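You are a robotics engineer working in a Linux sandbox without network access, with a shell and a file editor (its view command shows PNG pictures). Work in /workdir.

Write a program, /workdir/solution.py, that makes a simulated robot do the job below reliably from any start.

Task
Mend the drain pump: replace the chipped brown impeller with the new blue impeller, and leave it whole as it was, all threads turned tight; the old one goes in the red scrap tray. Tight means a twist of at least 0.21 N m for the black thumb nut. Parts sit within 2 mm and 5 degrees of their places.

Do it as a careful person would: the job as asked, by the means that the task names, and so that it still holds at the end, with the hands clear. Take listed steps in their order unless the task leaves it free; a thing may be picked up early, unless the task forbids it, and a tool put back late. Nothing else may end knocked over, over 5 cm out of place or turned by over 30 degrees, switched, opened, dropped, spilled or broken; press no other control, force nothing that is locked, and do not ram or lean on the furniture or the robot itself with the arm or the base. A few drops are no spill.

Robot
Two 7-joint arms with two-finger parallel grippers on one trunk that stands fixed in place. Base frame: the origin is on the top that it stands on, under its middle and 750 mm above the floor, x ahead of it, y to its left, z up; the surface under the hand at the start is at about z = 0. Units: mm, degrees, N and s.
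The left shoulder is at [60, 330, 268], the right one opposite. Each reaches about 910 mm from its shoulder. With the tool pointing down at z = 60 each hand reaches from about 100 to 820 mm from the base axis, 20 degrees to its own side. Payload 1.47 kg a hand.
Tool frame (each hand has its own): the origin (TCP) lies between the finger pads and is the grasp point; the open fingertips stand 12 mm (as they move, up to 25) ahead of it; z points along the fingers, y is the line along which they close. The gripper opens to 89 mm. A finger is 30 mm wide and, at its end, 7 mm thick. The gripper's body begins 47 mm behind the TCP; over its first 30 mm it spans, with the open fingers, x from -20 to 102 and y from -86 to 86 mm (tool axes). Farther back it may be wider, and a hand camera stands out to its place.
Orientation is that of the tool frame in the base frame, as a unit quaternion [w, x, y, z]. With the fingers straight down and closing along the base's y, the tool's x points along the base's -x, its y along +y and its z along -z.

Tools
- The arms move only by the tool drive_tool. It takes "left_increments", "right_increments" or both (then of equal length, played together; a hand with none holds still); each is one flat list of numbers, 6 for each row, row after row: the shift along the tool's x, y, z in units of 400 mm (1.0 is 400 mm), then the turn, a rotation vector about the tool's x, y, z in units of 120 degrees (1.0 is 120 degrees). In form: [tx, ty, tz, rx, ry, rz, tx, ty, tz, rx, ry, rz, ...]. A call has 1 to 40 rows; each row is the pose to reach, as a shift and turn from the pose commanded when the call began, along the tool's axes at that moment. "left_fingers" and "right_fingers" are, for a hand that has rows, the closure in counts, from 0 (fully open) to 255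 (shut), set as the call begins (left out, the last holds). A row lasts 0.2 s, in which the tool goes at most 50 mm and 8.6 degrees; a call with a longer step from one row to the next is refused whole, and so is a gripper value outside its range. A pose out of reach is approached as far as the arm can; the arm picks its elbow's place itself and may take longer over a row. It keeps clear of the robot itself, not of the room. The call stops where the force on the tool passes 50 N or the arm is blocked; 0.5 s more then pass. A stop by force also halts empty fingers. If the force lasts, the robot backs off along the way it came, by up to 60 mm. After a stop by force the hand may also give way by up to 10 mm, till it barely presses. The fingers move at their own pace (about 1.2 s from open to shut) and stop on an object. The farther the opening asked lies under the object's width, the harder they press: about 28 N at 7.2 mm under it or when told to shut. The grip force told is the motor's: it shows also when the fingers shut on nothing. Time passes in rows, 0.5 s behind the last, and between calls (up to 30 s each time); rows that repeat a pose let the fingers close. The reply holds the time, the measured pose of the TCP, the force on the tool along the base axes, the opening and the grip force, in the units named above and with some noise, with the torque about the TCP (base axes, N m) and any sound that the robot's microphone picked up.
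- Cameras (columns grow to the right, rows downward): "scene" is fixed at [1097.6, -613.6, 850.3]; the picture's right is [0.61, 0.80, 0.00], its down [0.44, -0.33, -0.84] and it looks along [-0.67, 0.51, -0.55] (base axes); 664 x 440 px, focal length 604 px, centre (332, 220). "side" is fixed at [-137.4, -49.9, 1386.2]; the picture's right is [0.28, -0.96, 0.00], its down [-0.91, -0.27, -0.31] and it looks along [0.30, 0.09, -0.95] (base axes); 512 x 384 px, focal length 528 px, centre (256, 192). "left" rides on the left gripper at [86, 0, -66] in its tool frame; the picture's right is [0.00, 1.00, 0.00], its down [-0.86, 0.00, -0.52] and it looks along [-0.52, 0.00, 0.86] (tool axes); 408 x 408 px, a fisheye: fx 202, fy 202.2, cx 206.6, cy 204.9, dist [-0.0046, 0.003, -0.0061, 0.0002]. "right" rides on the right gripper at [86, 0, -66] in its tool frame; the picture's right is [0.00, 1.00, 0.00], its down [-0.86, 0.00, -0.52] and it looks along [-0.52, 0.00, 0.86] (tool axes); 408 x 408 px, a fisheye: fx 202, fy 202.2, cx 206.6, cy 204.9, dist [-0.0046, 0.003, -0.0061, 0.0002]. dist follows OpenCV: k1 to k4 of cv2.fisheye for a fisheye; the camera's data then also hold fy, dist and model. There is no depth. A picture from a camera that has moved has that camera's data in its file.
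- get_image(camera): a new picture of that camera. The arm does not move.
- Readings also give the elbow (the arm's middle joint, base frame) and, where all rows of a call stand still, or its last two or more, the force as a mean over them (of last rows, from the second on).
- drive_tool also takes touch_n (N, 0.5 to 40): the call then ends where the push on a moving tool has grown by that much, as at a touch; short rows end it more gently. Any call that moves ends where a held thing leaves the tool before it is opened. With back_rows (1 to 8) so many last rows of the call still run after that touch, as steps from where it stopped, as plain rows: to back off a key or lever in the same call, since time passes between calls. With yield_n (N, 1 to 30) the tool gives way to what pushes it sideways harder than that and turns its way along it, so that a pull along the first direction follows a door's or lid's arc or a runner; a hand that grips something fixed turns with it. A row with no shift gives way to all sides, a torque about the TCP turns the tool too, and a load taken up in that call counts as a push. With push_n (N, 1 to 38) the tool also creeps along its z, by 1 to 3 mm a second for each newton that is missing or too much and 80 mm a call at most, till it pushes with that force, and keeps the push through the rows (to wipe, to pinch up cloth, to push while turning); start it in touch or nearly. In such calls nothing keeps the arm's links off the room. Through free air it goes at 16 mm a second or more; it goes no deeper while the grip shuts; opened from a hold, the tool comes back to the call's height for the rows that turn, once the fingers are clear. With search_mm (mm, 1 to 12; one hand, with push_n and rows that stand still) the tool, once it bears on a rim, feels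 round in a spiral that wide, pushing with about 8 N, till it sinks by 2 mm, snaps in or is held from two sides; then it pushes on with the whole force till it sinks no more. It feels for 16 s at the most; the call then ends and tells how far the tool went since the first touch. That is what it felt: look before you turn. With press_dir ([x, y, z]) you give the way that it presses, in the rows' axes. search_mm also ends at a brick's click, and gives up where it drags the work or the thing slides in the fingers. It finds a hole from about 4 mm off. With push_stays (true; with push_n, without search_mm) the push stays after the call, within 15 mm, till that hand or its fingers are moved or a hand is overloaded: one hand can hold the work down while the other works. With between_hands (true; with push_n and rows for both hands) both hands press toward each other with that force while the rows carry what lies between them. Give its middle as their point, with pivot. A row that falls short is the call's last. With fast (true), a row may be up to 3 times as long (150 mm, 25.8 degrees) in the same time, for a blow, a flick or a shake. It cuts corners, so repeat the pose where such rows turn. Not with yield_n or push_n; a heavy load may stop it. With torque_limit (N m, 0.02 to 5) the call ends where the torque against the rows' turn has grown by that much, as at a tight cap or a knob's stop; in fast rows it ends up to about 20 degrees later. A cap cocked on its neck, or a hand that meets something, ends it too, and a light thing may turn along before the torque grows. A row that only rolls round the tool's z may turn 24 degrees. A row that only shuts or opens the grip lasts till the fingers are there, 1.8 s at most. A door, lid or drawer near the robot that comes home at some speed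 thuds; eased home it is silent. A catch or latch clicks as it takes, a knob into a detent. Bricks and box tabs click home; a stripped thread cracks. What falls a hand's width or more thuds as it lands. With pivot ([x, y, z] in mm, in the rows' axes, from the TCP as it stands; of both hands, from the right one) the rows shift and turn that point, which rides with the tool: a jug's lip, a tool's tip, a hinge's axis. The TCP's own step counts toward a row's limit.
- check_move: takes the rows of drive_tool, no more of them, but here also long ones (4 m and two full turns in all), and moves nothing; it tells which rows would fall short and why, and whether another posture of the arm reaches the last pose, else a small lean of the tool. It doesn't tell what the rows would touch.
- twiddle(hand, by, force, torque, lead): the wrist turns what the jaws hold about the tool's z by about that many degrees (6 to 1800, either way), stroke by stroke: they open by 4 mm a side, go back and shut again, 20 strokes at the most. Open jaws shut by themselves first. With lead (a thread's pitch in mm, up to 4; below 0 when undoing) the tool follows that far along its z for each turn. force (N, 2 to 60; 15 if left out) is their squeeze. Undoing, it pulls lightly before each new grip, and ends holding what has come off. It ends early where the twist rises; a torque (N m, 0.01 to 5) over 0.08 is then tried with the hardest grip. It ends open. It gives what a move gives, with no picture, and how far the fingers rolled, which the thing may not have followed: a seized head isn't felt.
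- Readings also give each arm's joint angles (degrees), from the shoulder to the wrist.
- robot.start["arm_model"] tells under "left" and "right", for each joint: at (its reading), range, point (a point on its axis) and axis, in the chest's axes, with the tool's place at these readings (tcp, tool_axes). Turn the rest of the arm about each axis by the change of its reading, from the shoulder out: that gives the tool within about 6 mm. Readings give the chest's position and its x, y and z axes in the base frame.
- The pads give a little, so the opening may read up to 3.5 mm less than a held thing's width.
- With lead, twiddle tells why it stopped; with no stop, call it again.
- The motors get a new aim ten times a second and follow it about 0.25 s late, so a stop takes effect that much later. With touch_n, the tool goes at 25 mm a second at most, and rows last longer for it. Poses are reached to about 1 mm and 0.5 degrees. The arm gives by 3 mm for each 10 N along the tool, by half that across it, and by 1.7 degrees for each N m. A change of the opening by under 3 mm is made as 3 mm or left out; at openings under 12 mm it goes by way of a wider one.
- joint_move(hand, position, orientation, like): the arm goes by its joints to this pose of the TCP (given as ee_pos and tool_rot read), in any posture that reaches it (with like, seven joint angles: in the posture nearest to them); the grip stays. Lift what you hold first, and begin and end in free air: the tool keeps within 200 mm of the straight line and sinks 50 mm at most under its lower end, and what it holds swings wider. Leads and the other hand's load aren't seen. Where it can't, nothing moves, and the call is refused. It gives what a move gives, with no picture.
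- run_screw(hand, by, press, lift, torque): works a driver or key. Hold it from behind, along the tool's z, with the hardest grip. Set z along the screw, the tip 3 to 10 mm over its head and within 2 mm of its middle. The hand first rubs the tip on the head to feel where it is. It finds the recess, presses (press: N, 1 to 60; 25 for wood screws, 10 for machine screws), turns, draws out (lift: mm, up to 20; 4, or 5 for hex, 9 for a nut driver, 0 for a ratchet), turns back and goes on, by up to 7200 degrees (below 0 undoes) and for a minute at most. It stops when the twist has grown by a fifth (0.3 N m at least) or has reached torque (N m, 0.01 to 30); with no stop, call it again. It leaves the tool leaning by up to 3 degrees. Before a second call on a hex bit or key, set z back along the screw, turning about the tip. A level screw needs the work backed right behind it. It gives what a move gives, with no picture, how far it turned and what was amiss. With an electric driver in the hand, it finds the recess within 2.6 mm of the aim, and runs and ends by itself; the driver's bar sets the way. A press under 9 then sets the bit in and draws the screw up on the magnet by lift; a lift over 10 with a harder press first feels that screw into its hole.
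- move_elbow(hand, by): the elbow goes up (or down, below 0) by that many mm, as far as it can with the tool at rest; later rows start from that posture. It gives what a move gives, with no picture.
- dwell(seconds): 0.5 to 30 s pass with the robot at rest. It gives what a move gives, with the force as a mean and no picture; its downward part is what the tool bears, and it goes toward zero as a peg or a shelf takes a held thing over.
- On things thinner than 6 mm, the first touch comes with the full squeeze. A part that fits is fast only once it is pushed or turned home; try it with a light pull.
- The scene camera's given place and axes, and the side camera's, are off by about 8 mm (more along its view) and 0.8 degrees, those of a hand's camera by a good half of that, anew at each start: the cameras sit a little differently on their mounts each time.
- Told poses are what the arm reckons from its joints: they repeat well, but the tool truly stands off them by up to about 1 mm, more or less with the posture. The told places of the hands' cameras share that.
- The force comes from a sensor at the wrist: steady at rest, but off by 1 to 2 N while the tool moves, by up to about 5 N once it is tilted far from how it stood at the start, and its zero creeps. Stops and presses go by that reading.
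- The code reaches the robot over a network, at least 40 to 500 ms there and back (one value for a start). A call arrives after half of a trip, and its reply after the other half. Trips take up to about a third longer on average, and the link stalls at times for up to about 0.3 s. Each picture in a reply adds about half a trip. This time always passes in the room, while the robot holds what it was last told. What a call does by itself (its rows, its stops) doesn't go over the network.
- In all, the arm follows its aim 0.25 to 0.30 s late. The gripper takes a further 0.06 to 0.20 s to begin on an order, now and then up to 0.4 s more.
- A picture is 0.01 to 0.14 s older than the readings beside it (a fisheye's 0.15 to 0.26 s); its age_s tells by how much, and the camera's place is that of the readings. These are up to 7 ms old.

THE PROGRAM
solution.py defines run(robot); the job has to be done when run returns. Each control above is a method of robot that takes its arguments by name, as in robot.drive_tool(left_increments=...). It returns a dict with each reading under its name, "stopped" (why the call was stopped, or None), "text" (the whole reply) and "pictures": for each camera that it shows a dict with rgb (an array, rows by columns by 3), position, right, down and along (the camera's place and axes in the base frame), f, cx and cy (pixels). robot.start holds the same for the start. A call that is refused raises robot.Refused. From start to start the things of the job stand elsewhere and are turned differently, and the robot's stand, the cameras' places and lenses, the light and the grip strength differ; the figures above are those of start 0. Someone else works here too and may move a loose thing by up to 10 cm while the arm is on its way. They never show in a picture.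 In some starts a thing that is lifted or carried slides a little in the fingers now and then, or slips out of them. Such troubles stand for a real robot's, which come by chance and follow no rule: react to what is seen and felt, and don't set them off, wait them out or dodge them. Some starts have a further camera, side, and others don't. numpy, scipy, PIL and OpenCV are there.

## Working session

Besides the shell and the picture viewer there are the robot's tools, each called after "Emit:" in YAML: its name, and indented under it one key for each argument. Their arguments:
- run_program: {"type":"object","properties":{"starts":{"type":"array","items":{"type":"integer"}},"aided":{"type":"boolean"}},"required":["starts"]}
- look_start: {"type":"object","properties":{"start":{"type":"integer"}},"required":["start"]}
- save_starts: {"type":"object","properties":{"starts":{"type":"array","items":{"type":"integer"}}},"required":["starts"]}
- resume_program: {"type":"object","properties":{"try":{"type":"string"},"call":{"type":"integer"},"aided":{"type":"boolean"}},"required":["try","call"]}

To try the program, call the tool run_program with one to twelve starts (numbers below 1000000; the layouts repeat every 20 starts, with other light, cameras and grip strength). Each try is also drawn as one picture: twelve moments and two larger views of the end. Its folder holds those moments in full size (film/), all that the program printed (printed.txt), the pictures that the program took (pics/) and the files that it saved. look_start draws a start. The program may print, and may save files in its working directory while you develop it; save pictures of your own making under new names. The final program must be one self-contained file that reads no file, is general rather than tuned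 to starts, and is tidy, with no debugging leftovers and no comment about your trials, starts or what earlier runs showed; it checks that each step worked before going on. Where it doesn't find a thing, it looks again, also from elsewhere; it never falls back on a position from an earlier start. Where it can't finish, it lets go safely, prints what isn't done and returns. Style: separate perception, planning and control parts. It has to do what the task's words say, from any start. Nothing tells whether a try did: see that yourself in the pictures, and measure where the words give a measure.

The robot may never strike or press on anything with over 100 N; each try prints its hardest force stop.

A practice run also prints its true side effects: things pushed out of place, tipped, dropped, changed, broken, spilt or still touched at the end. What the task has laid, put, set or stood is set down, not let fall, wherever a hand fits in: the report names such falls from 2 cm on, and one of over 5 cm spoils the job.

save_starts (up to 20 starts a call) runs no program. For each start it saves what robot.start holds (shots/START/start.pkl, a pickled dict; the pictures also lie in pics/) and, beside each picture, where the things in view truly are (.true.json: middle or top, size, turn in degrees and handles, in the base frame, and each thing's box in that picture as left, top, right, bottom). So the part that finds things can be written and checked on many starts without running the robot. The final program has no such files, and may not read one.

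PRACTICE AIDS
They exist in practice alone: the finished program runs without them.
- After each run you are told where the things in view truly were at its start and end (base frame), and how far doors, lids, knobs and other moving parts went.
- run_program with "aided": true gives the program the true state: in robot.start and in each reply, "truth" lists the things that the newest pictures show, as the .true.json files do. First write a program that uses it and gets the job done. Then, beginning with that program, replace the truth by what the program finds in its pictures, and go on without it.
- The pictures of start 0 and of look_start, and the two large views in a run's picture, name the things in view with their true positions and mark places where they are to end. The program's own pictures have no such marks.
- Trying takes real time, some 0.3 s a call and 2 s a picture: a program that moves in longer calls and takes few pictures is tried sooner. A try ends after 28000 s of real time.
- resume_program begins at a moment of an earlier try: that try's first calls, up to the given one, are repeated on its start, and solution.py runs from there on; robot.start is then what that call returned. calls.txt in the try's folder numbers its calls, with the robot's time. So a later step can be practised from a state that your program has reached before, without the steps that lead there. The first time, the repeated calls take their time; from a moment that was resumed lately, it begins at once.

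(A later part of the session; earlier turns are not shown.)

Emit:
run_program:
  starts: [52,41,60,66,67,68,69,73,75,76,78,79]
  aided: true

```text
start 52: the program ran to its end; ended at 1272 s after 340 calls; force stops 0; side effects: none; picture: runs/019_start52/film.png
truly, at the start (base frame, mm): pump motor middle [283.0, -192.0, 59.0], turned -76.0 degrees; new blue impeller middle [203.0, -29.0, 18.0], turned -66.0 degrees; pump cover middle [269.0, -193.0, 98.0], turned -76.0 degrees; black thumb nut middle [269.0, -136.0, 114.0], turned -76.0 degrees; black thumb nut middle [296.0, -243.0, 114.0], turned -76.0 degrees; scrap top [245.0, 230.0, 4.0], turned -98.0 degrees; bagged beige trousers middle [352.0, -573.0, 29.0], turned -103.0 degrees; open laundry bag middle [365.0, -577.0, 21.0]; folded sarong middle [353.0, -574.0, 9.0], turned -103.0 degrees; drain pump leaflet middle [543.0, 64.0, 133.0], turned -93.0 degrees; pump parts board middle [293.0, 30.0, 4.0], turned -101.0 degrees; paper slip middle [624.0, -470.0, 1.0], its own corners [[616.0, -429.0, 0.0], [588.0, -493.0, 0.0], [632.0, -512.0, 0.0], [660.0, -448.0, 0.0]], 100% lying open; perfume spray bottle middle [629.0, -307.0, 29.0], turned 173.0 degrees; red scrap tray middle [245.0, 230.0, 15.0], turned -98.0 degrees; folded sweater middle [811.0, -583.0, 129.0], turned -97.0 degrees
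truly, at the end (base frame, mm): pump motor middle [283.0, -192.0, 59.0], turned -76.0 degrees; new blue impeller middle [283.0, -193.0, 82.0], turned -166.0 degrees; pump cover middle [270.0, -193.0, 98.0], turned -76.0 degrees; black thumb nut middle [269.0, -136.0, 114.0], turned -117.0 degrees; black thumb nut middle [296.0, -243.0, 114.0], turned -161.0 degrees; chipped brown impeller middle [245.0, 230.0, 14.0], turned -169.0 degrees; scrap top [245.0, 230.0, 4.0], turned -98.0 degrees; drain pump leaflet middle [543.0, 64.0, 133.0], turned -93.0 degrees; red scrap tray middle [245.0, 230.0, 15.0], turned -98.0 degrees; pump parts board middle [293.0, 30.0, 4.0], turned -101.0 degrees; bagged beige trousers middle [352.0, -573.0, 29.0], turned -103.0 degrees; open laundry bag middle [365.0, -577.0, 21.0]; folded sarong middle [353.0, -574.0, 9.0], turned -103.0 degrees
truly, parts that move: perfume bottle trigger turns from 0 (shut) to 16 (open) degrees: -0 at the start, -0 to -0 on the way, -0 at the end
The pump is mended.

start 41: the program ran to its end; ended at 431 s after 165 calls; force stops 0; side effects: none; picture: runs/019_start41/film.png
truly, at the start (base frame, mm): pump motor middle [218.0, -201.0, 59.0], turned -35.0 degrees; new blue impeller middle [242.0, 74.0, 18.0], turned 22.0 degrees; pump cover middle [208.0, -210.0, 98.0], turned -35.0 degrees; black thumb nut middle [170.0, -168.0, 114.0], turned -35.0 degrees; black thumb nut middle [260.0, -230.0, 114.0], turned -35.0 degrees; chipped brown impeller middle [218.0, -201.0, 82.0], turned -35.0 degrees; scrap top [267.0, 269.0, 4.0], turned -86.0 degrees; pump parts board middle [299.0, 49.0, 4.0], turned -80.0 degrees; drain pump leaflet middle [550.0, 90.0, 133.0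], turned -90.0 degrees; bagged beige trousers middle [352.0, -573.0, 29.0], turned -103.0 degrees; open laundry bag middle [365.0, -577.0, 21.0]; perfume spray bottle middle [629.0, -307.0, 29.0], turned 173.0 degrees; folded sarong middle [353.0, -574.0, 9.0], turned -103.0 degrees
truly, at the end (base frame, mm): pump motor middle [218.0, -201.0, 59.0], turned -35.0 degrees; new blue impeller middle [242.0, 74.0, 18.0], turned 22.0 degrees; pump cover middle [208.0, -210.0, 98.0], turned -35.0 degrees; black thumb nut middle [170.0, -168.0, 114.0], turned -35.0 degrees; black thumb nut middle [260.0, -230.0, 114.0], turned -35.0 degrees; chipped brown impeller middle [218.0, -201.0, 82.0], turned -35.0 degrees; scrap top [267.0, 269.0, 4.0], turned -86.0 degrees; drain pump leaflet middle [550.0, 90.0, 133.0], turned -90.0 degrees; pump parts board middle [299.0, 49.0, 4.0], turned -80.0 degrees; red scrap tray middle [267.0, 269.0, 15.0], turned -86.0 degrees; bagged beige trousers middle [352.0, -573.0, 29.0], turned -103.0 degrees; open laundry bag middle [365.0, -577.0, 21.0]; folded sarong middle [353.0, -574.0, 9.0], turned -103.0 degrees
Trying to find the pump, the board and the tray: the views of the pump don't agree.
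Trying to find the pump, the board and the tray: the views of the pump don't agree.
Trying to find the pump, the board and the tray: the views of the pump don't agree.
Trying to find the pump, the board and the tray: the views of the pump don't agree.
Trying to find the pump, the board and the tray: the views of the pump don't agree.
Trying to find the pump, the board and the tray: the views of the pump don't agree.
Trying to find the pump, the board and the tray: the views of the pump don't agree.
Trying to find the pump, the board and the tray: the views of the pump don't agree.
Not done: find the pump, the board and the tray; find the blue impeller; take off the first thumb nut; take off the second thumb nut; take off the cover; put the brown impeller in the scrap tray; fit the blue impeller; put the cover back; screw on the first thumb nut; screw on the second thumb nut; check that the first thumb nut is still tight.

start 60: the program ran to its end; ended at 1167 s after 319 calls; force stops 0; side effects: none; picture: runs/019_start60/film.png
truly, at the start (base frame, mm): pump motor middle [260.0, -136.0, 59.0], turned -94.0 degrees; new blue impeller middle [274.0, 43.0, 18.0], turned 172.0 degrees; pump cover middle [246.0, -132.0, 98.0], turned -94.0 degrees; black thumb nut middle [263.0, -78.0, 114.0], turned -94.0 degrees; black thumb nut middle [256.0, -187.0, 114.0], turned -94.0 degrees; chipped brown impeller middle [260.0, -136.0, 82.0], turned -94.0 degrees; scrap top [259.0, 316.0, 4.0], turned -79.0 degrees; drain pump leaflet middle [560.0, 100.0, 133.0], turned -90.0 degrees; pump parts board middle [258.0, 82.0, 4.0], turned -78.0 degrees; red scrap tray middle [259.0, 316.0, 15.0], turned -79.0 degrees; perfume spray bottle middle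 [629.0, -257.0, 29.0], turned 173.0 degrees; bagged beige trousers middle [352.0, -523.0, 29.0], turned -103.0 degrees; open laundry bag middle [365.0, -527.0, 21.0]; folded sarong middle [353.0, -524.0, 9.0], turned -103.0 degrees; perfume bottle trigger middle [662.0, -188.0, 29.0], turned to -0.0 degrees (shut 0.0, open 16.0)
truly, at the end (base frame, mm): pump motor middle [249.0, -139.0, 59.0], turned -91.0 degrees; new blue impeller middle [250.0, -139.0, 82.0], turned -92.0 degrees; pump cover middle [236.0, -136.0, 98.0], turned -91.0 degrees; black thumb nut middle [250.0, -81.0, 114.0], turned 178.0 degrees; black thumb nut middle [248.0, -191.0, 114.0], turned -73.0 degrees; chipped brown impeller middle [259.0, 316.0, 14.0], turned -165.0 degrees; scrap top [259.0, 316.0, 4.0], turned -79.0 degrees; drain pump leaflet middle [560.0, 100.0, 133.0], turned -90.0 degrees; pump parts board middle [258.0, 82.0, 4.0], turned -78.0 degrees; red scrap tray middle [259.0, 316.0, 15.0], turned -79.0 degrees; bagged beige trousers middle [352.0, -523.0, 29.0], turned -103.0 degrees; open laundry bag middle [365.0, -527.0, 21.0]; folded sarong middle [353.0, -524.0, 9.0], turned -103.0 degrees
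truly, parts that move: perfume bottle trigger turns from 0 (shut) to 16 (open) degrees: -0 at the start, -0 to -0 on the way, -0 at the end
The pump is mended.

start 66: the program ran to its end; ended at 1203 s after 342 calls; force stops 0; side effects: none; picture: runs/019_start66/film.png
truly, at the start (base frame, mm): pump motor middle [223.0, -248.0, 59.0], turned -73.0 degrees; new blue impeller middle [325.0, -33.0, 18.0], turned 151.0 degrees; pump cover middle [209.0, -249.0, 98.0], turned -73.0 degrees; black thumb nut middle [206.0, -193.0, 114.0], turned -73.0 degrees; black thumb nut middle [238.0, -298.0, 114.0], turned -73.0 degrees; chipped brown impeller middle [223.0, -248.0, 82.0], turned -73.0 degrees; scrap top [264.0, 251.0, 4.0], turned -91.0 degrees; bagged beige trousers middle [352.0, -573.0, 29.0], turned -103.0 degrees; open laundry bag middle [365.0, -577.0, 21.0]; folded sarong middle [353.0, -574.0, 9.0], turned -103.0 degrees; pump parts board middle [301.0, 29.0, 4.0], turned -100.0 degrees; drain pump leaflet middle [541.0, 107.0, 133.0], turned -93.0 degrees; paper slip middle [624.0, -470.0, 1.0], its own corners [[616.0, -429.0, 0.0], [588.0, -493.0, 0.0], [632.0, -512.0, 0.0], [660.0, -448.0, 0.0]], 100% lying open; perfume spray bottle middle [629.0, -307.0, 29.0], turned 173.0 degrees
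truly, at the end (base frame, mm): pump motor middle [223.0, -248.0, 59.0], turned -73.0 degrees; new blue impeller middle [223.0, -249.0, 82.0], turned 17.0 degrees; pump cover middle [209.0, -250.0, 98.0], turned -73.0 degrees; black thumb nut middle [206.0, -193.0, 114.0], turned -106.0 degrees; black thumb nut middle [238.0, -298.0, 114.0], turned -172.0 degrees; chipped brown impeller middle [264.0, 250.0, 14.0], turned -132.0 degrees; scrap top [264.0, 251.0, 4.0], turned -91.0 degrees; drain pump leaflet middle [541.0, 107.0, 133.0], turned -93.0 degrees; pump parts board middle [301.0, 29.0, 4.0], turned -100.0 degrees; red scrap tray middle [264.0, 251.0, 15.0], turned -91.0 degrees; bagged beige trousers middle [352.0, -573.0, 29.0], turned -103.0 degrees; open laundry bag middle [365.0, -577.0, 21.0]; folded sarong middle [353.0, -574.0, 9.0], turned -103.0 degrees
truly, parts that move: perfume bottle trigger turns from 0 (shut) to 16 (open) degrees: -0 at the start, -0 to -0 on the way, -0 at the end
The pump is mended.

start 67: the program ran to its end; ended at 3095 s after 673 calls; force stops 0; side effects: none; picture: runs/019_start67/film.png
truly, at the start (base frame, mm): pump motor middle [179.0, -165.0, 59.0], turned -89.0 degrees; new blue impeller middle [200.0, 4.0, 18.0], turned 159.0 degrees; pump cover middle [166.0, -163.0, 98.0], turned -89.0 degrees; black thumb nut middle [178.0, -107.0, 114.0], turned -89.0 degrees; black thumb nut middle [180.0, -217.0, 114.0], turned -89.0 degrees; chipped brown impeller middle [179.0, -165.0, 82.0], turned -89.0 degrees; scrap top [208.0, 242.0, 4.0], turned -95.0 degrees; drain pump leaflet middle [490.0, 93.0, 133.0], turned -88.0 degrees; bagged beige trousers middle [302.0, -573.0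, 29.0], turned -103.0 degrees; open laundry bag middle [315.0, -577.0, 21.0]; pump parts board middle [212.0, 53.0, 4.0], turned -87.0 degrees; folded sarong middle [303.0, -574.0, 9.0], turned -103.0 degrees; perfume spray bottle middle [579.0, -307.0, 29.0], turned 173.0 degrees; paper slip middle [574.0, -470.0, 1.0], its own corners [[566.0, -428.0, 0.0], [538.0, -493.0, 0.0], [582.0, -512.0, 0.0], [610.0, -448.0, 0.0]], 100% lying open; perfume bottle trigger middle [612.0, -238.0, 29.0], turned to -0.0 degrees (shut 0.0, open 16.0)
truly, at the end (base frame, mm): pump motor middle [176.0, -163.0, 59.0], turned -91.0 degrees; new blue impeller middle [176.0, -163.0, 82.0], turned 89.0 degrees; pump cover middle [163.0, -160.0, 98.0], turned -91.0 degrees; black thumb nut middle [177.0, -105.0, 114.0], turned 174.0 degrees; black thumb nut middle [175.0, -215.0, 114.0], turned 81.0 degrees; chipped brown impeller middle [228.0, 240.0, 14.0], turned -180.0 degrees; scrap top [208.0, 242.0, 4.0], turned -95.0 degrees; drain pump leaflet middle [490.0, 93.0, 133.0], turned -88.0 degrees; pump parts board middle [212.0, 53.0, 4.0], turned -87.0 degrees; bagged beige trousers middle [302.0, -573.0, 29.0], turned -103.0 degrees; red scrap tray middle [208.0, 242.0, 15.0], turned -95.0 degrees; open laundry bag middle [315.0, -577.0, 21.0]; folded sarong middle [303.0, -574.0, 9.0], turned -103.0 degrees
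truly, parts that move: perfume bottle trigger turns from 0 (shut) to 16 (open) degrees: -0 at the start, -0 to -0 on the way, -0 at the end
Trying to put the brown impeller in the scrap tray: the brown impeller didn't come to rest at the height of the ground.
Trying to screw on the first thumb nut: the thumb nut stood 5.5 mm above its seat.
Trying to screw on the first thumb nut: the thumb nut no longer lies where it was seen.
Trying to screw on the first thumb nut: the thumb nut stood 6.7 mm above its seat.
Trying to screw on the first thumb nut: the thumb nut stood 6.0 mm above its seat.
The pump is mended.

start 68: the program ran to its end; ended at 1430 s after 346 calls; force stops 0; side effects: none; picture: runs/019_start68/film.png
truly, at the start (base frame, mm): pump motor middle [162.0, -151.0, 59.0], turned -141.0 degrees; new blue impeller middle [213.0, 33.0, 18.0], turned 53.0 degrees; pump cover middle [155.0, -139.0, 98.0], turned -141.0 degrees; black thumb nut middle [207.0, -115.0, 114.0], turned -141.0 degrees; black thumb nut middle [121.0, -184.0, 114.0], turned -141.0 degrees; chipped brown impeller middle [162.0, -151.0, 82.0], turned -141.0 degrees; scrap top [217.0, 294.0, 4.0], turned -87.0 degrees; drain pump leaflet middle [504.0, 97.0, 133.0], turned -88.0 degrees; paper slip middle [574.0, -420.0, 1.0], its own corners [[566.0, -379.0, 0.0], [538.0, -443.0, 0.0], [582.0, -462.0, 0.0], [610.0, -398.0, 0.0]], 100% lying open; perfume spray bottle middle [579.0, -257.0, 29.0], turned 173.0 degrees; folded sweater middle [761.0, -533.0, 129.0], turned -97.0 degrees; bagged beige trousers middle [302.0, -523.0, 29.0], turned -103.0 degrees; open laundry bag middle [315.0, -527.0, 21.0]; folded sarong middle [303.0, -524.0, 9.0],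 turned -103.0 degrees; folded shirt middle [770.0, -508.0, 101.0], turned -92.0 degrees; folded brown trousers middle [784.0, -524.0, 77.0], turned -91.0 degrees
truly, at the end (base frame, mm): pump motor middle [161.0, -151.0, 59.0], turned -141.0 degrees; new blue impeller middle [161.0, -151.0, 82.0], turned 128.0 degrees; pump cover middle [155.0, -139.0, 98.0], turned -141.0 degrees; black thumb nut middle [207.0, -114.0, 114.0], turned 51.0 degrees; black thumb nut middle [121.0, -183.0, 114.0], turned -106.0 degrees; chipped brown impeller middle [240.0, 294.0, 14.0], turned 0.0 degrees; scrap top [217.0, 294.0, 4.0], turned -87.0 degrees; drain pump leaflet middle [504.0, 97.0, 133.0], turned -88.0 degrees; pump parts board middle [235.0, 107.0, 4.0], turned -87.0 degrees; red scrap tray middle [217.0, 294.0, 15.0], turned -87.0 degrees; bagged beige trousers middle [302.0, -523.0, 29.0], turned -103.0 degrees; open laundry bag middle [315.0, -527.0, 21.0]; folded sarong middle [303.0, -524.0, 9.0], turned -103.0 degrees
truly, parts that move: perfume bottle trigger turns from 0 (shut) to 16 (open) degrees: -0 at the start, -0 to -0 on the way, -0 at the end
The pump is mended.

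start 69: the program ran to its end; ended at 1172 s after 335 calls; force stops 0; side effects: none; picture: runs/019_start69/film.png
truly, at the start (base frame, mm): pump motor middle [337.0, -180.0, 59.0], turned -121.0 degrees; new blue impeller middle [293.0, 85.0, 18.0], turned -156.0 degrees; pump cover middle [327.0, -171.0, 98.0], turned -121.0 degrees; black thumb nut middle [367.0, -130.0, 114.0], turned -121.0 degrees; black thumb nut middle [310.0, -225.0, 114.0], turned -121.0 degrees; scrap top [298.0, 274.0, 4.0], turned -79.0 degrees; pump parts board middle [335.0, 83.0, 4.0], turned -87.0 degrees; drain pump leaflet middle [609.0, 92.0, 133.0], turned -88.0 degrees; bagged beige trousers middle [402.0, -523.0, 29.0], turned -103.0 degrees; open laundry bag middle [415.0, -527.0, 21.0]; folded sarong middle [403.0, -524.0, 9.0], turned -103.0 degrees; perfume spray bottle middle [679.0, -257.0, 29.0], turned 173.0 degrees; red scrap tray middle [298.0, 274.0, 15.0], turned -79.0 degrees; paper slip middle [674.0, -420.0, 1.0], its own corners [[666.0, -378.0, 0.0], [638.0, -443.0, 0.0], [682.0, -462.0, 0.0], [710.0, -398.0, 0.0]], 100% lying open; perfume bottle trigger middle [712.0, -188.0, 29.0], turned to -0.0 degrees (shut 0.0, open 16.0)
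truly, at the end (base frame, mm): pump motor middle [337.0, -180.0, 59.0], turned -121.0 degrees; new blue impeller middle [337.0, -180.0, 82.0], turned -121.0 degrees; pump cover middle [327.0, -171.0, 98.0], turned -121.0 degrees; black thumb nut middle [366.0, -130.0, 114.0], turned -170.0 degrees; black thumb nut middle [310.0, -224.0, 114.0], turned 172.0 degrees; chipped brown impeller middle [298.0, 274.0, 14.0], turned -135.0 degrees; scrap top [298.0, 274.0, 4.0], turned -79.0 degrees; pump parts board middle [335.0, 83.0, 4.0], turned -87.0 degrees; red scrap tray middle [298.0, 274.0, 15.0], turned -79.0 degrees; drain pump leaflet middle [609.0, 92.0, 133.0], turned -88.0 degrees; bagged beige trousers middle [402.0, -523.0, 29.0], turned -103.0 degrees; open laundry bag middle [415.0, -527.0, 21.0]; folded sarong middle [403.0, -524.0, 9.0], turned -103.0 degrees
truly, parts that move: perfume bottle trigger turns from 0 (shut) to 16 (open) degrees: -0 at the start, -0 to -0 on the way, -0 at the end
The pump is mended.

start 73: the program ran to its end; ended at 1231 s after 352 calls; force stops 0; side effects: none; picture: runs/019_start73/film.png
truly, at the start (base frame, mm): pump motor middle [238.0, -147.0, 59.0], turned -142.0 degrees; new blue impeller middle [237.0, 77.0, 18.0], turned 108.0 degrees; pump cover middle [232.0, -135.0, 98.0], turned -142.0 degrees; black thumb nut middle [283.0, -112.0, 114.0], turned -142.0 degrees; black thumb nut middle [197.0, -180.0, 114.0], turned -142.0 degrees; chipped brown impeller middle [238.0, -147.0, 82.0], turned -142.0 degrees; scrap top [259.0, 293.0, 4.0], turned -90.0 degrees; drain pump leaflet middle [553.0, 115.0, 133.0], turned -93.0 degrees; pump parts board middle [288.0, 87.0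, 4.0], turned -78.0 degrees; red scrap tray middle [259.0, 293.0, 15.0], turned -90.0 degrees; bagged beige trousers middle [352.0, -523.0, 29.0], turned -103.0 degrees; open laundry bag middle [365.0, -527.0, 21.0]; perfume spray bottle middle [629.0, -257.0, 29.0], turned 173.0 degrees; folded sarong middle [353.0, -524.0, 9.0], turned -103.0 degrees
truly, at the end (base frame, mm): pump motor middle [238.0, -147.0, 59.0], turned -141.0 degrees; new blue impeller middle [238.0, -147.0, 82.0], turned 129.0 degrees; pump cover middle [232.0, -135.0, 98.0], turned -142.0 degrees; black thumb nut middle [283.0, -111.0, 114.0], turned -107.0 degrees; black thumb nut middle [197.0, -179.0, 114.0], turned 145.0 degrees; chipped brown impeller middle [280.0, 293.0, 14.0], turned 0.0 degrees; scrap top [259.0, 293.0, 4.0], turned -90.0 degrees; drain pump leaflet middle [553.0, 115.0, 133.0], turned -93.0 degrees; pump parts board middle [288.0, 87.0, 4.0], turned -78.0 degrees; red scrap tray middle [259.0, 293.0, 15.0], turned -90.0 degrees; bagged beige trousers middle [352.0, -523.0, 29.0], turned -103.0 degrees; open laundry bag middle [365.0, -527.0, 21.0]; folded sarong middle [353.0, -524.0, 9.0], turned -103.0 degrees
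truly, parts that move: perfume bottle trigger turns from 0 (shut) to 16 (open) degrees: -0 at the start, -0 to -0 on the way, -0 at the end
The pump is mended.

start 75: the program ran to its end; ended at 1582 s after 523 calls; force stops 0; side effects: none; picture: runs/019_start75/film.png
truly, at the start (base frame, mm): pump motor middle [250.0, -139.0, 59.0], turned -138.0 degrees; new blue impeller middle [325.0, 23.0, 18.0], turned 108.0 degrees; pump cover middle [243.0, -127.0, 98.0], turned -138.0 degrees; black thumb nut middle [293.0, -100.0, 114.0], turned -138.0 degrees; black thumb nut middle [211.0, -173.0, 114.0], turned -138.0 degrees; chipped brown impeller middle [250.0, -139.0, 82.0], turned -138.0 degrees; scrap top [299.0, 316.0, 4.0], turned -104.0 degrees; drain pump leaflet middle [598.0, 114.0, 133.0], turned -93.0 degrees; pump parts board middle [347.0, 78.0, 4.0], turned -93.0 degrees; perfume spray bottle middle [679.0, -257.0, 29.0], turned 173.0 degrees; bagged beige trousers middle [402.0, -523.0, 29.0], turned -103.0 degrees; open laundry bag middle [415.0, -527.0, 21.0]; folded sarong middle [403.0, -524.0, 9.0], turned -103.0 degrees; red scrap tray middle [299.0, 316.0, 15.0], turned -104.0 degrees; paper slip middle [674.0, -420.0, 1.0], its own corners [[666.0, -379.0, 0.0], [638.0, -443.0, 0.0], [682.0, -462.0, 0.0], [710.0, -398.0, 0.0]], 100% lying open
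truly, at the end (base frame, mm): pump motor middle [250.0, -138.0, 59.0], turned -139.0 degrees; new blue impeller middle [250.0, -139.0, 82.0], turned 131.0 degrees; pump cover middle [244.0, -126.0, 98.0], turned -139.0 degrees; black thumb nut middle [294.0, -100.0, 114.0], turned 139.0 degrees; black thumb nut middle [211.0, -173.0, 114.0], turned 148.0 degrees; chipped brown impeller middle [299.0, 315.0, 14.0], turned 30.0 degrees; scrap top [299.0, 316.0, 4.0], turned -104.0 degrees; pump parts board middle [347.0, 78.0, 4.0], turned -93.0 degrees; drain pump leaflet middle [598.0, 114.0, 133.0], turned -93.0 degrees; red scrap tray middle [299.0, 316.0, 15.0], turned -104.0 degrees; bagged beige trousers middle [402.0, -523.0, 29.0], turned -103.0 degrees; open laundry bag middle [415.0, -527.0, 21.0]; folded sarong middle [403.0, -524.0, 9.0], turned -103.0 degrees
Trying to put the brown impeller in the scrap tray: the hand can't get at the brown impeller.
Trying to put the brown impeller in the scrap tray: the hand can't get at the brown impeller.
Trying to put the brown impeller in the scrap tray: the hand can't get at the brown impeller.
Trying to put the brown impeller in the scrap tray: the hand can't get at the brown impeller.
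Trying to put the brown impeller in the scrap tray: the hand can't get at the brown impeller.
Trying to put the cover back: the cover slipped out of the fingers.
The pump is mended.

start 76: the program ran to its end; ended at 1243 s after 360 calls; force stops 0; side effects: none; picture: runs/019_start76/film.png
truly, at the start (base frame, mm): pump motor middle [217.0, -235.0, 59.0], turned -59.0 degrees; new blue impeller middle [227.0, 67.0, 18.0], turned -167.0 degrees; pump cover middle [204.0, -239.0, 98.0], turned -59.0 degrees; black thumb nut middle [187.0, -185.0, 114.0], turned -59.0 degrees; black thumb nut middle [244.0, -280.0, 114.0], turned -59.0 degrees; scrap top [260.0, 252.0, 4.0], turned -110.0 degrees; bagged beige trousers middle [352.0, -573.0, 29.0], turned -103.0 degrees; open laundry bag middle [365.0, -577.0, 21.0]; drain pump leaflet middle [544.0, 116.0, 133.0], turned -94.0 degrees; folded sarong middle [353.0, -574.0, 9.0], turned -103.0 degrees; pump parts board middle [290.0, 40.0, 4.0], turned -90.0 degrees; perfume spray bottle middle [629.0, -307.0, 29.0], turned 173.0 degrees; paper slip middle [624.0, -470.0, 1.0], its own corners [[616.0, -428.0, 0.0], [588.0, -493.0, 0.0], [632.0, -512.0, 0.0], [660.0, -448.0, 0.0]], 100% lying open; perfume bottle trigger middle [662.0, -238.0, 29.0], turned to -0.0 degrees (shut 0.0, open 16.0)
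truly, at the end (base frame, mm): pump motor middle [218.0, -235.0, 59.0], turned -59.0 degrees; new blue impeller middle [218.0, -235.0, 82.0], turned 121.0 degrees; pump cover middle [205.0, -240.0, 98.0], turned -59.0 degrees; black thumb nut middle [188.0, -185.0, 114.0], turned -156.0 degrees; black thumb nut middle [244.0, -280.0, 114.0], turned -38.0 degrees; chipped brown impeller middle [260.0, 252.0, 14.0], turned -164.0 degrees; scrap top [260.0, 252.0, 4.0], turned -110.0 degrees; drain pump leaflet middle [544.0, 116.0, 133.0], turned -94.0 degrees; pump parts board middle [290.0, 40.0, 4.0], turned -90.0 degrees; red scrap tray middle [260.0, 252.0, 15.0], turned -110.0 degrees; bagged beige trousers middle [352.0, -573.0, 29.0], turned -103.0 degrees; open laundry bag middle [365.0, -577.0, 21.0]; folded sarong middle [353.0, -574.0, 9.0], turned -103.0 degrees
truly, parts that move: perfume bottle trigger turns from 0 (shut) to 16 (open) degrees: -0 at the start, -0 to -0 on the way, -0 at the end
Trying to put the brown impeller in the scrap tray: the left hand didn't get where it should (it fell short).
The pump is mended.

start 78: the program ran to its end; ended at 1130 s after 322 calls; force stops 0; side effects: none; picture: runs/019_start78/film.png
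truly, at the start (base frame, mm): pump motor middle [316.0, -129.0, 59.0], turned -67.0 degrees; new blue impeller middle [239.0, 109.0, 18.0], turned 90.0 degrees; pump cover middle [302.0, -131.0, 98.0], turned -67.0 degrees; black thumb nut middle [293.0, -76.0, 114.0], turned -67.0 degrees; black thumb nut middle [336.0, -177.0, 114.0], turned -67.0 degrees; chipped brown impeller middle [316.0, -129.0, 82.0], turned -67.0 degrees; scrap top [247.0, 271.0, 4.0], turned -81.0 degrees; drain pump leaflet middle [552.0, 114.0, 133.0], turned -93.0 degrees; pump parts board middle [267.0, 90.0, 4.0], turned -90.0 degrees; perfume spray bottle middle [629.0, -257.0, 29.0], turned 173.0 degrees; bagged beige trousers middle [352.0, -523.0, 29.0], turned -103.0 degrees; red scrap tray middle [247.0, 271.0, 15.0], turned -81.0 degrees; open laundry bag middle [365.0, -527.0, 21.0]; folded sarong middle [353.0, -524.0, 9.0], turned -103.0 degrees; paper slip middle [624.0, -420.0, 1.0], its own corners [[616.0, -379.0, 0.0], [588.0, -443.0, 0.0], [632.0, -462.0, 0.0], [660.0, -398.0, 0.0]], 100% lying open
truly, at the end (base frame, mm): pump motor middle [316.0, -129.0, 59.0], turned -66.0 degrees; new blue impeller middle [316.0, -129.0, 82.0], turned 24.0 degrees; pump cover middle [302.0, -132.0, 98.0], turned -66.0 degrees; black thumb nut middle [292.0, -76.0, 114.0], turned -132.0 degrees; black thumb nut middle [336.0, -177.0, 114.0], turned 180.0 degrees; chipped brown impeller middle [247.0, 271.0, 14.0], turned -139.0 degrees; scrap top [247.0, 271.0, 4.0], turned -81.0 degrees; drain pump leaflet middle [552.0, 114.0, 133.0], turned -93.0 degrees; pump parts board middle [267.0, 90.0, 4.0], turned -90.0 degrees; red scrap tray middle [247.0, 271.0, 15.0],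 turned -81.0 degrees; bagged beige trousers middle [352.0, -523.0, 29.0], turned -103.0 degrees; open laundry bag middle [365.0, -527.0, 21.0]; folded sarong middle [353.0, -524.0, 9.0], turned -103.0 degrees
truly, parts that move: perfume bottle trigger turns from 0 (shut) to 16 (open) degrees: -0 at the start, -0 to -0 on the way, -0 at the end
The pump is mended.

start 79: the program ran to its end; ended at 1207 s after 336 calls; force stops 0; side effects: none; picture: runs/019_start79/film.png
truly, at the start (base frame, mm): pump motor middle [268.0, -219.0, 59.0], turned -102.0 degrees; new blue impeller middle [250.0, 58.0, 18.0], turned 52.0 degrees; pump cover middle [255.0, -213.0, 98.0], turned -102.0 degrees; black thumb nut middle [280.0, -162.0, 114.0], turned -102.0 degrees; black thumb nut middle [257.0, -269.0, 114.0], turned -102.0 degrees; scrap top [262.0, 251.0, 4.0], turned -87.0 degrees; drain pump leaflet middle [548.0, 88.0, 133.0], turned -87.0 degrees; bagged beige trousers middle [352.0, -573.0, 29.0], turned -103.0 degrees; open laundry bag middle [365.0, -577.0, 21.0]; pump parts board middle [265.0, 56.0, 4.0], turned -84.0 degrees; folded sarong middle [353.0, -574.0, 9.0], turned -103.0 degrees; perfume bottle trigger middle [662.0, -238.0, 29.0], turned to -0.0 degrees (shut 0.0, open 16.0); paper slip middle [624.0, -470.0, 1.0], its own corners [[616.0, -428.0, 0.0], [588.0, -493.0, 0.0], [632.0, -512.0, 0.0], [660.0, -448.0, 0.0]], 100% lying open; perfume spray bottle middle [629.0, -307.0, 29.0], turned 173.0 degrees
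truly, at the end (base frame, mm): pump motor middle [268.0, -218.0, 59.0], turned -102.0 degrees; new blue impeller middle [268.0, -219.0, 82.0], turned 78.0 degrees; pump cover middle [255.0, -213.0, 98.0], turned -102.0 degrees; black thumb nut middle [280.0, -162.0, 114.0], turned -163.0 degrees; black thumb nut middle [257.0, -269.0, 114.0], turned -34.0 degrees; chipped brown impeller middle [262.0, 250.0, 14.0], turned -135.0 degrees; scrap top [262.0, 251.0, 4.0], turned -87.0 degrees; drain pump leaflet middle [548.0, 88.0, 133.0], turned -87.0 degrees; pump parts board middle [265.0, 56.0, 4.0], turned -84.0 degrees; red scrap tray middle [262.0, 251.0, 15.0], turned -87.0 degrees; bagged beige trousers middle [352.0, -573.0, 29.0], turned -103.0 degrees; open laundry bag middle [365.0, -577.0, 21.0]; folded sarong middle [353.0, -574.0, 9.0], turned -103.0 degrees
truly, parts that move: perfume bottle trigger turns from 0 (shut) to 16 (open) degrees: -0 at the start, -0 to -0 on the way, -0 at the end
The pump is mended.
```

```bash
cd /workdir; grep -v "pic[0-9]" runs/019_start41/log.txt | cut -c1-210 | head -48
```

```text
== make room for the left arm #0 w0
#1 t2 w1 drive R4  -> [340.5 -313.9 419.9] y-0.1 t180.0 F [0.0, 0.1, 0.1] Tz -0.01 op 88.7 J 67 -32 -143  
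#2 t6 w4 drive R20 right_fingers=216.0 -> [331.5 -602.2 420.0] y-164.9 t179.7 F [-0.1, 0.0, 0.1] Tz 0.0 op 13.3 J 18 -45 -42  
#3 t8 w6 drive R6 right_fingers=216.0 -> [330.3 -660.3 419.9] y162.3 t179.7 F [-0.1, 0.3, -0.1] Tz -0.01 op 13.3 J 12 -53 -23  
#4 t11 w9 drive L11  -> [329.9 140.2 340.1] y-0.1 t180.0 F [0.2, -0.1, 0.1] Tz -0.01 op 88.7 J 42 -5 -142  
#5 t14 w11 joint R0 position=[326.0, -755.0, 347.0] like=[115.0, -20.0, -172.0, 70.0, 0.0, 105.0, 0.0] -> [326.0 -755.0 347.1] y122.5 t164.9 F [-0.2, 0.4, 0.0] Tz -0.01 op 13.3 J 109 -162 3  
== find the pump, the board and the tray #5 w11
#6 t17 w14 drive L12  -> [300.2 -110.2 309.4] y-0.1 t180.0 F [0.0, -0.1, 0.0] Tz 0.0 op 88.7 J 50 10 -118  
#8 t21 w18 drive L12  -> [299.8 129.8 309.8] y0.0 t180.0 F [-0.1, 0.0, 0.1] Tz 0.0 op 88.7 J 44 -3 -138  
  * find_pump [209.7 -202.1 0.0] y-35.0 t0.0ag 0.41 0.36 6.0s
  * find_rectangle woodNone 0.1s
  * find_rectangle red[262.3 273.7 0.0] y94.6 t0.0ag 0.46 0.66 0.2s
  * find_leaflet [453.3 102.9 0.0] y-0.5 t0.0ag 0.74 0.63 0.5s
#10 t32 w49 drive L14  -> [250.6 -200.0 309.7] y-0.1 t180.0 F [0.1, 0.1, -0.1] Tz 0.0 op 88.7 J 57 16 -106  
  * find_pump [209.7 -202.1 0.0] y-35.0 t0.0ag 0.41 0.36 0.37 8.6s
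  * find_rectangle wood[293.6 55.5 0.0] y100.4 t0.0ag 0.39 0.18 0.63 0.1s
  * find_rectangle red[262.3 273.7 0.0] y94.6 t0.0ag 0.46 0.66 0.48 0.2s
  * find_leaflet [453.4 104.2 0.0] y-0.5 t0.0ag 0.73 0.63 0.77 0.6s
#12 check l 16 every row is in reach
#13 t46 w90 drive L17  -> [256.4 -185.9 168.5] y85.9 t180.0 F [-0.1, 0.0, 0.0] Tz 0.0 op 88.7 J 65 3 -24  
#15 check l 15 every row is in reach
#16 t50 w94 drive L16  -> [104.7 -195.7 260.7] y150.6 t179.9 F [0.1, 0.2, 0.2] Tz -0.01 op 88.7 J 80 5 56  
#18 check l 12 every row is in reach
#19 t54 w98 drive L13  -> [186.2 -152.0 168.2] y-154.3 t179.9 F [-0.2, -0.2, 0.0] Tz 0.0 op 88.7 J 76 -1 100  
#21 check l 11 every row is in reach
#22 t58 w102 drive L12  -> [240.4 -264.9 167.7] y-109.1 t179.7 F [-0.2, 0.2, -0.2] Tz 0.0 op 88.7 J 81 -10 140  
  * follow_pump [209.0 -204.0 0.0] y-33.5 t0.0ag 0.48 0.1s
  * follow_pump [209.9 -214.3 0.0] y-32.8 t0.0ag 0.52 0.1s
  * follow_pump None 0.1s
  * calibrate [217.1 -200.6 0.0] y-35.0 t0.0ag 0.68 0.65 0.58 0.67 0.39 0.65 mount [0.18, -0.02, 13.76, -0.16, 0.15, 0.29] 0.9s
!! #23 Trying to find the pump, the board and the tray: the views of the pump don't agree.
#24 t62 w108 drive L10 touch_n=12.0 -> [240.9 -265.4 218.7] y-109.1 t179.9 F [-0.2, 0.1, 0.1] Tz 0.0 op 88.7 J 80 -10 140  
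#25 t67 w112 drive L20  -> [273.4 -178.5 218.0] y111.3 t179.9 F [-0.3, -0.2, 0.5] Tz -0.01 op 88.7 J 59 9 0  
#26 t71 w116 drive L18  -> [299.8 -109.1 310.3] y0.1 t179.7 F [-0.1, -0.1, 0.3] Tz 0.0 op 88.7 J 43 18 -117  
#28 t74 w119 drive L11  -> [299.3 129.8 310.0] y0.2 t179.9 F [0.0, 0.1, -0.1] Tz 0.0 op 88.7 J 41 0 -139  
  * find_pump [209.7 -202.0 0.0] y-35.1 t0.0ag 0.40 0.36 5.5s
  * find_rectangle woodNone 0.1s
  * find_rectangle red[262.2 273.8 0.0] y93.9 t0.0ag 0.46 0.68 0.1s
  * find_leaflet [452.8 102.5 0.0] y-0.4 t0.0ag 0.76 0.62 0.5s
#30 t85 w134 drive L14  -> [250.3 -200.2 309.7] y0.2 t179.8 F [0.3, 0.0, 0.1] Tz 0.0 op 88.7 J 54 19 -105  
  * find_pump [209.7 -202.0 0.0] y-35.1 t0.0ag 0.40 0.36 0.39 7.5s
  * find_rectangle wood[293.5 55.2 0.0] y100.2 t0.0ag 0.39 0.19 0.63 0.1s
  * find_rectangle red[262.2 273.8 0.0] y93.9 t0.0ag 0.46 0.68 0.48 0.2s
  * find_leaflet [452.9 89.4 0.0] y-0.3 t0.0ag 0.65 0.62 0.71 0.6s
#32 check l 16 every row is in reach
#33 t98 w155 drive L17  -> [255.8 -184.9 167.9] y85.5 t179.7 F [0.3, -0.1, 0.3] Tz 0.0 op 88.7 J 63 6 -23  
#35 check l 15 every row is in reach
#36 t102 w160 drive L16  -> [104.4 -194.6 260.5] y150.7 t179.8 F [0.3, -0.2, 0.3] Tz 0.0 op 88.7 J 78 7 57  
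```

```bash
cd /workdir; for s in 67 75 76; do echo "--- $s"; grep -E "^(==|!!)" runs/019_start$s/log.txt | cut -c1-150; done; cat dev/lg.sh; grep -h calibrate runs/019_start*/log.txt | cut -c1-160 | uniq | head -30
```

```text
--- 67
== make room for the left arm #0 w0
== find the pump, the board and the tray #4 w10
== find the blue impeller #24 w135
== take off the first thumb nut #34 w156
== take off the second thumb nut #65 w558
== take off the cover #94 w932
== put the brown impeller in the scrap tray #111 w978
!! #150 Trying to put the brown impeller in the scrap tray: the brown impeller didn't come to rest at the height of the ground.
== fit the blue impeller #204 w1187
== put the cover back #250 w1267
== screw on the first thumb nut #275 w1326
!! #341 Trying to screw on the first thumb nut: the thumb nut stood 5.5 mm above its seat.
!! #367 Trying to screw on the first thumb nut: the thumb nut no longer lies where it was seen.
!! #458 Trying to screw on the first thumb nut: the thumb nut stood 6.7 mm above its seat.
!! #550 Trying to screw on the first thumb nut: the thumb nut stood 6.0 mm above its seat.
== screw on the second thumb nut #616 w4747
== check that the first thumb nut is still tight #662 w5184
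== take the hands clear #671 w5233
!! #673 The pump is mended.
--- 75
== make room for the left arm #0 w0
== find the pump, the board and the tray #5 w12
== find the blue impeller #21 w76
== take off the first thumb nut #31 w95
== take off the second thumb nut #59 w478
== take off the cover #88 w861
== put the brown impeller in the scrap tray #105 w898
!! #119 Trying to put the brown impeller in the scrap tray: the hand can't get at the brown impeller.
!! #145 Trying to put the brown impeller in the scrap tray: the hand can't get at the brown impeller.
!! #179 Trying to put the brown impeller in the scrap tray: the hand can't get at the brown impeller.
!! #207 Trying to put the brown impeller in the scrap tray: the hand can't get at the brown impeller.
!! #245 Trying to put the brown impeller in the scrap tray: the hand can't get at the brown impeller.
== fit the blue impeller #304 w1296
== put the cover back #348 w1386
!! #362 Trying to put the cover back: the cover slipped out of the fingers.
== screw on the first thumb nut #401 w1505
== screw on the second thumb nut #457 w1837
== check that the first thumb nut is still tight #512 w2175
== take the hands clear #521 w2224
!! #523 The pump is mended.
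--- 76
== make room for the left arm #0 w0
== find the pump, the board and the tray #4 w11
== find the blue impeller #22 w78
== take off the first thumb nut #32 w97
== take off the second thumb nut #63 w513
== take off the cover #92 w900
== put the brown impeller in the scrap tray #108 w938
!! #144 Trying to put the brown impeller in the scrap tray: the left hand didn't get where it should (it fell short).
== fit the blue impeller #192 w1118
== put the cover back #235 w1197
== screw on the first thumb nut #259 w1241
== screw on the second thumb nut #302 w1560
== check that the first thumb nut is still tight #349 w1881
== take the hands clear #358 w1916
!! #360 The pump is mended.
#!/bin/bash
# lg.sh run from to : log lines between call numbers, without passing checks
awk -v a=$2 -v b=$3 '/^#[0-9]+/{n=substr($1,2)+0} n>=a&&n<=b' /workdir/runs/$1/log.txt | grep -v "every row is in reach" | sed -e 's/left_fingers/fg/; s/touch_n/tn/; s/ Tz -\?[0-9.]*//; s/; the commanded pose is now the measured one//' | cut -c1-${4:-200}
  * calibrate [217.1 -200.6 0.0] y-35.0 t0.0ag 0.68 0.65 0.58 0.67 0.39 0.65 mount [0.18, -0.02, 13.76, -0.16, 0.15, 0.29] 0.9s
  * calibrate [216.6 -200.5 0.0] y-35.7 t0.0ag 0.60 0.64 0.32 0.52 0.25 0.36 mount [-1.61, 1.65, 10.93, -0.22, 0.48, 0.68] 0.9s
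  * calibrate [216.6 -199.9 0.0] y-35.5 t0.0ag 0.54 0.63 0.29 0.49 0.27 0.32 mount [-2.3, 2.82, 9.44, -0.26, 0.71, 0.89] 0.9s
  * calibrate [216.5 -200.2 0.0] y-35.2 t0.0ag 0.60 0.66 0.28 0.52 0.25 0.32 mount [-1.34, 2.45, 10.81, -0.04, 0.55, 0.65] 0.9s
  * calibrate [215.9 -200.4 0.0] y-35.1 t0.0ag 0.58 0.65 0.25 0.43 0.27 0.32 mount [-1.72, 3.97, 10.39, 0.25, 0.62, 0.77] 0.9s
  * calibrate [216.1 -200.0 0.0] y-35.7 t0.0ag 0.52 0.64 0.29 0.44 0.27 0.32 mount [-2.32, 3.07, 9.49, -0.18, 0.7, 0.91] 0.9s
  * calibrate [216.9 -200.7 0.0] y-35.4 t0.0ag 0.65 0.65 0.41 0.62 0.38 0.54 mount [-0.83, 0.49, 12.84, -0.12, 0.32, 0.36] 0.9s
  * calibrate [216.6 -200.0 0.0] y-35.1 t0.0ag 0.57 0.65 0.30 0.48 0.26 0.33 mount [-2.01, 2.58, 10.0, -0.18, 0.68, 0.81] 0.9s
  * calibrate [283.3 -191.9 0.0] y-75.4 t0.0ag 0.71 0.70 0.73 0.75 0.74 0.75 mount [1.13, -0.04, 3.18, -0.11, -0.17, -0.29] 1.1s
  * calibrate [259.8 -135.7 0.0] y-93.8 t0.0ag 0.64 0.70 0.68 0.70 0.67 0.70 mount [2.26, -5.49, -9.18, 0.28, -0.0, 0.13] 1.1s
  * calibrate [222.6 -248.3 0.0] y-73.4 t0.0ag 0.72 0.70 0.71 0.77 0.72 0.70 mount [0.4, -0.2, -1.33, -0.06, 0.34, -0.39] 1.1s
  * calibrate [179.5 -165.9 0.0] y-89.0 t0.0ag 0.74 0.73 0.72 0.74 0.76 0.72 0.74 0.73 mount [-3.62, 2.65, -5.23, -0.18, 0.07, 0.96] 1.2s
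  * calibrate [161.8 -151.1 0.0] y-141.3 t0.0ag 0.77 0.68 0.74 0.71 0.68 0.75 mount [1.1, -0.91, 4.65, -0.27, -0.04, 0.22] 1.1s
  * calibrate [336.9 -180.7 0.0] y-121.0 t0.0ag 0.69 0.73 0.75 0.75 0.75 0.77 0.74 0.75 mount [-0.28, 3.04, -7.95, 0.61, 0.6, 0.73] 1.3s
  * calibrate [238.3 -147.3 0.0] y-141.8 t0.0ag 0.76 0.74 0.76 0.76 0.76 0.75 mount [-3.15, 0.44, 9.01, -0.73, 0.35, 0.28] 1.0s
  * calibrate [250.3 -138.3 0.0] y-138.1 t0.0ag 0.73 0.75 0.75 0.77 0.76 0.76 mount [-0.1, -0.64, 0.97, -0.65, 0.32, 0.3] 1.0s
  * calibrate [216.5 -235.6 0.0] y-59.0 t0.0ag 0.75 0.72 0.73 0.79 0.77 0.74 mount [1.51, 0.77, -2.96, -0.32, -0.2, 0.23] 1.1s
  * calibrate [315.9 -128.5 0.0] y-66.6 t0.0ag 0.73 0.74 0.76 0.79 0.78 0.79 mount [-0.12, -1.32, -0.75, 0.13, -0.31, -0.14] 1.1s
  * calibrate [268.0 -218.4 0.0] y-102.4 t0.0ag 0.71 0.73 0.77 0.75 0.74 0.74 mount [-2.42, -0.18, 1.59, -0.6, 0.2, 0.4] 1.0s
```

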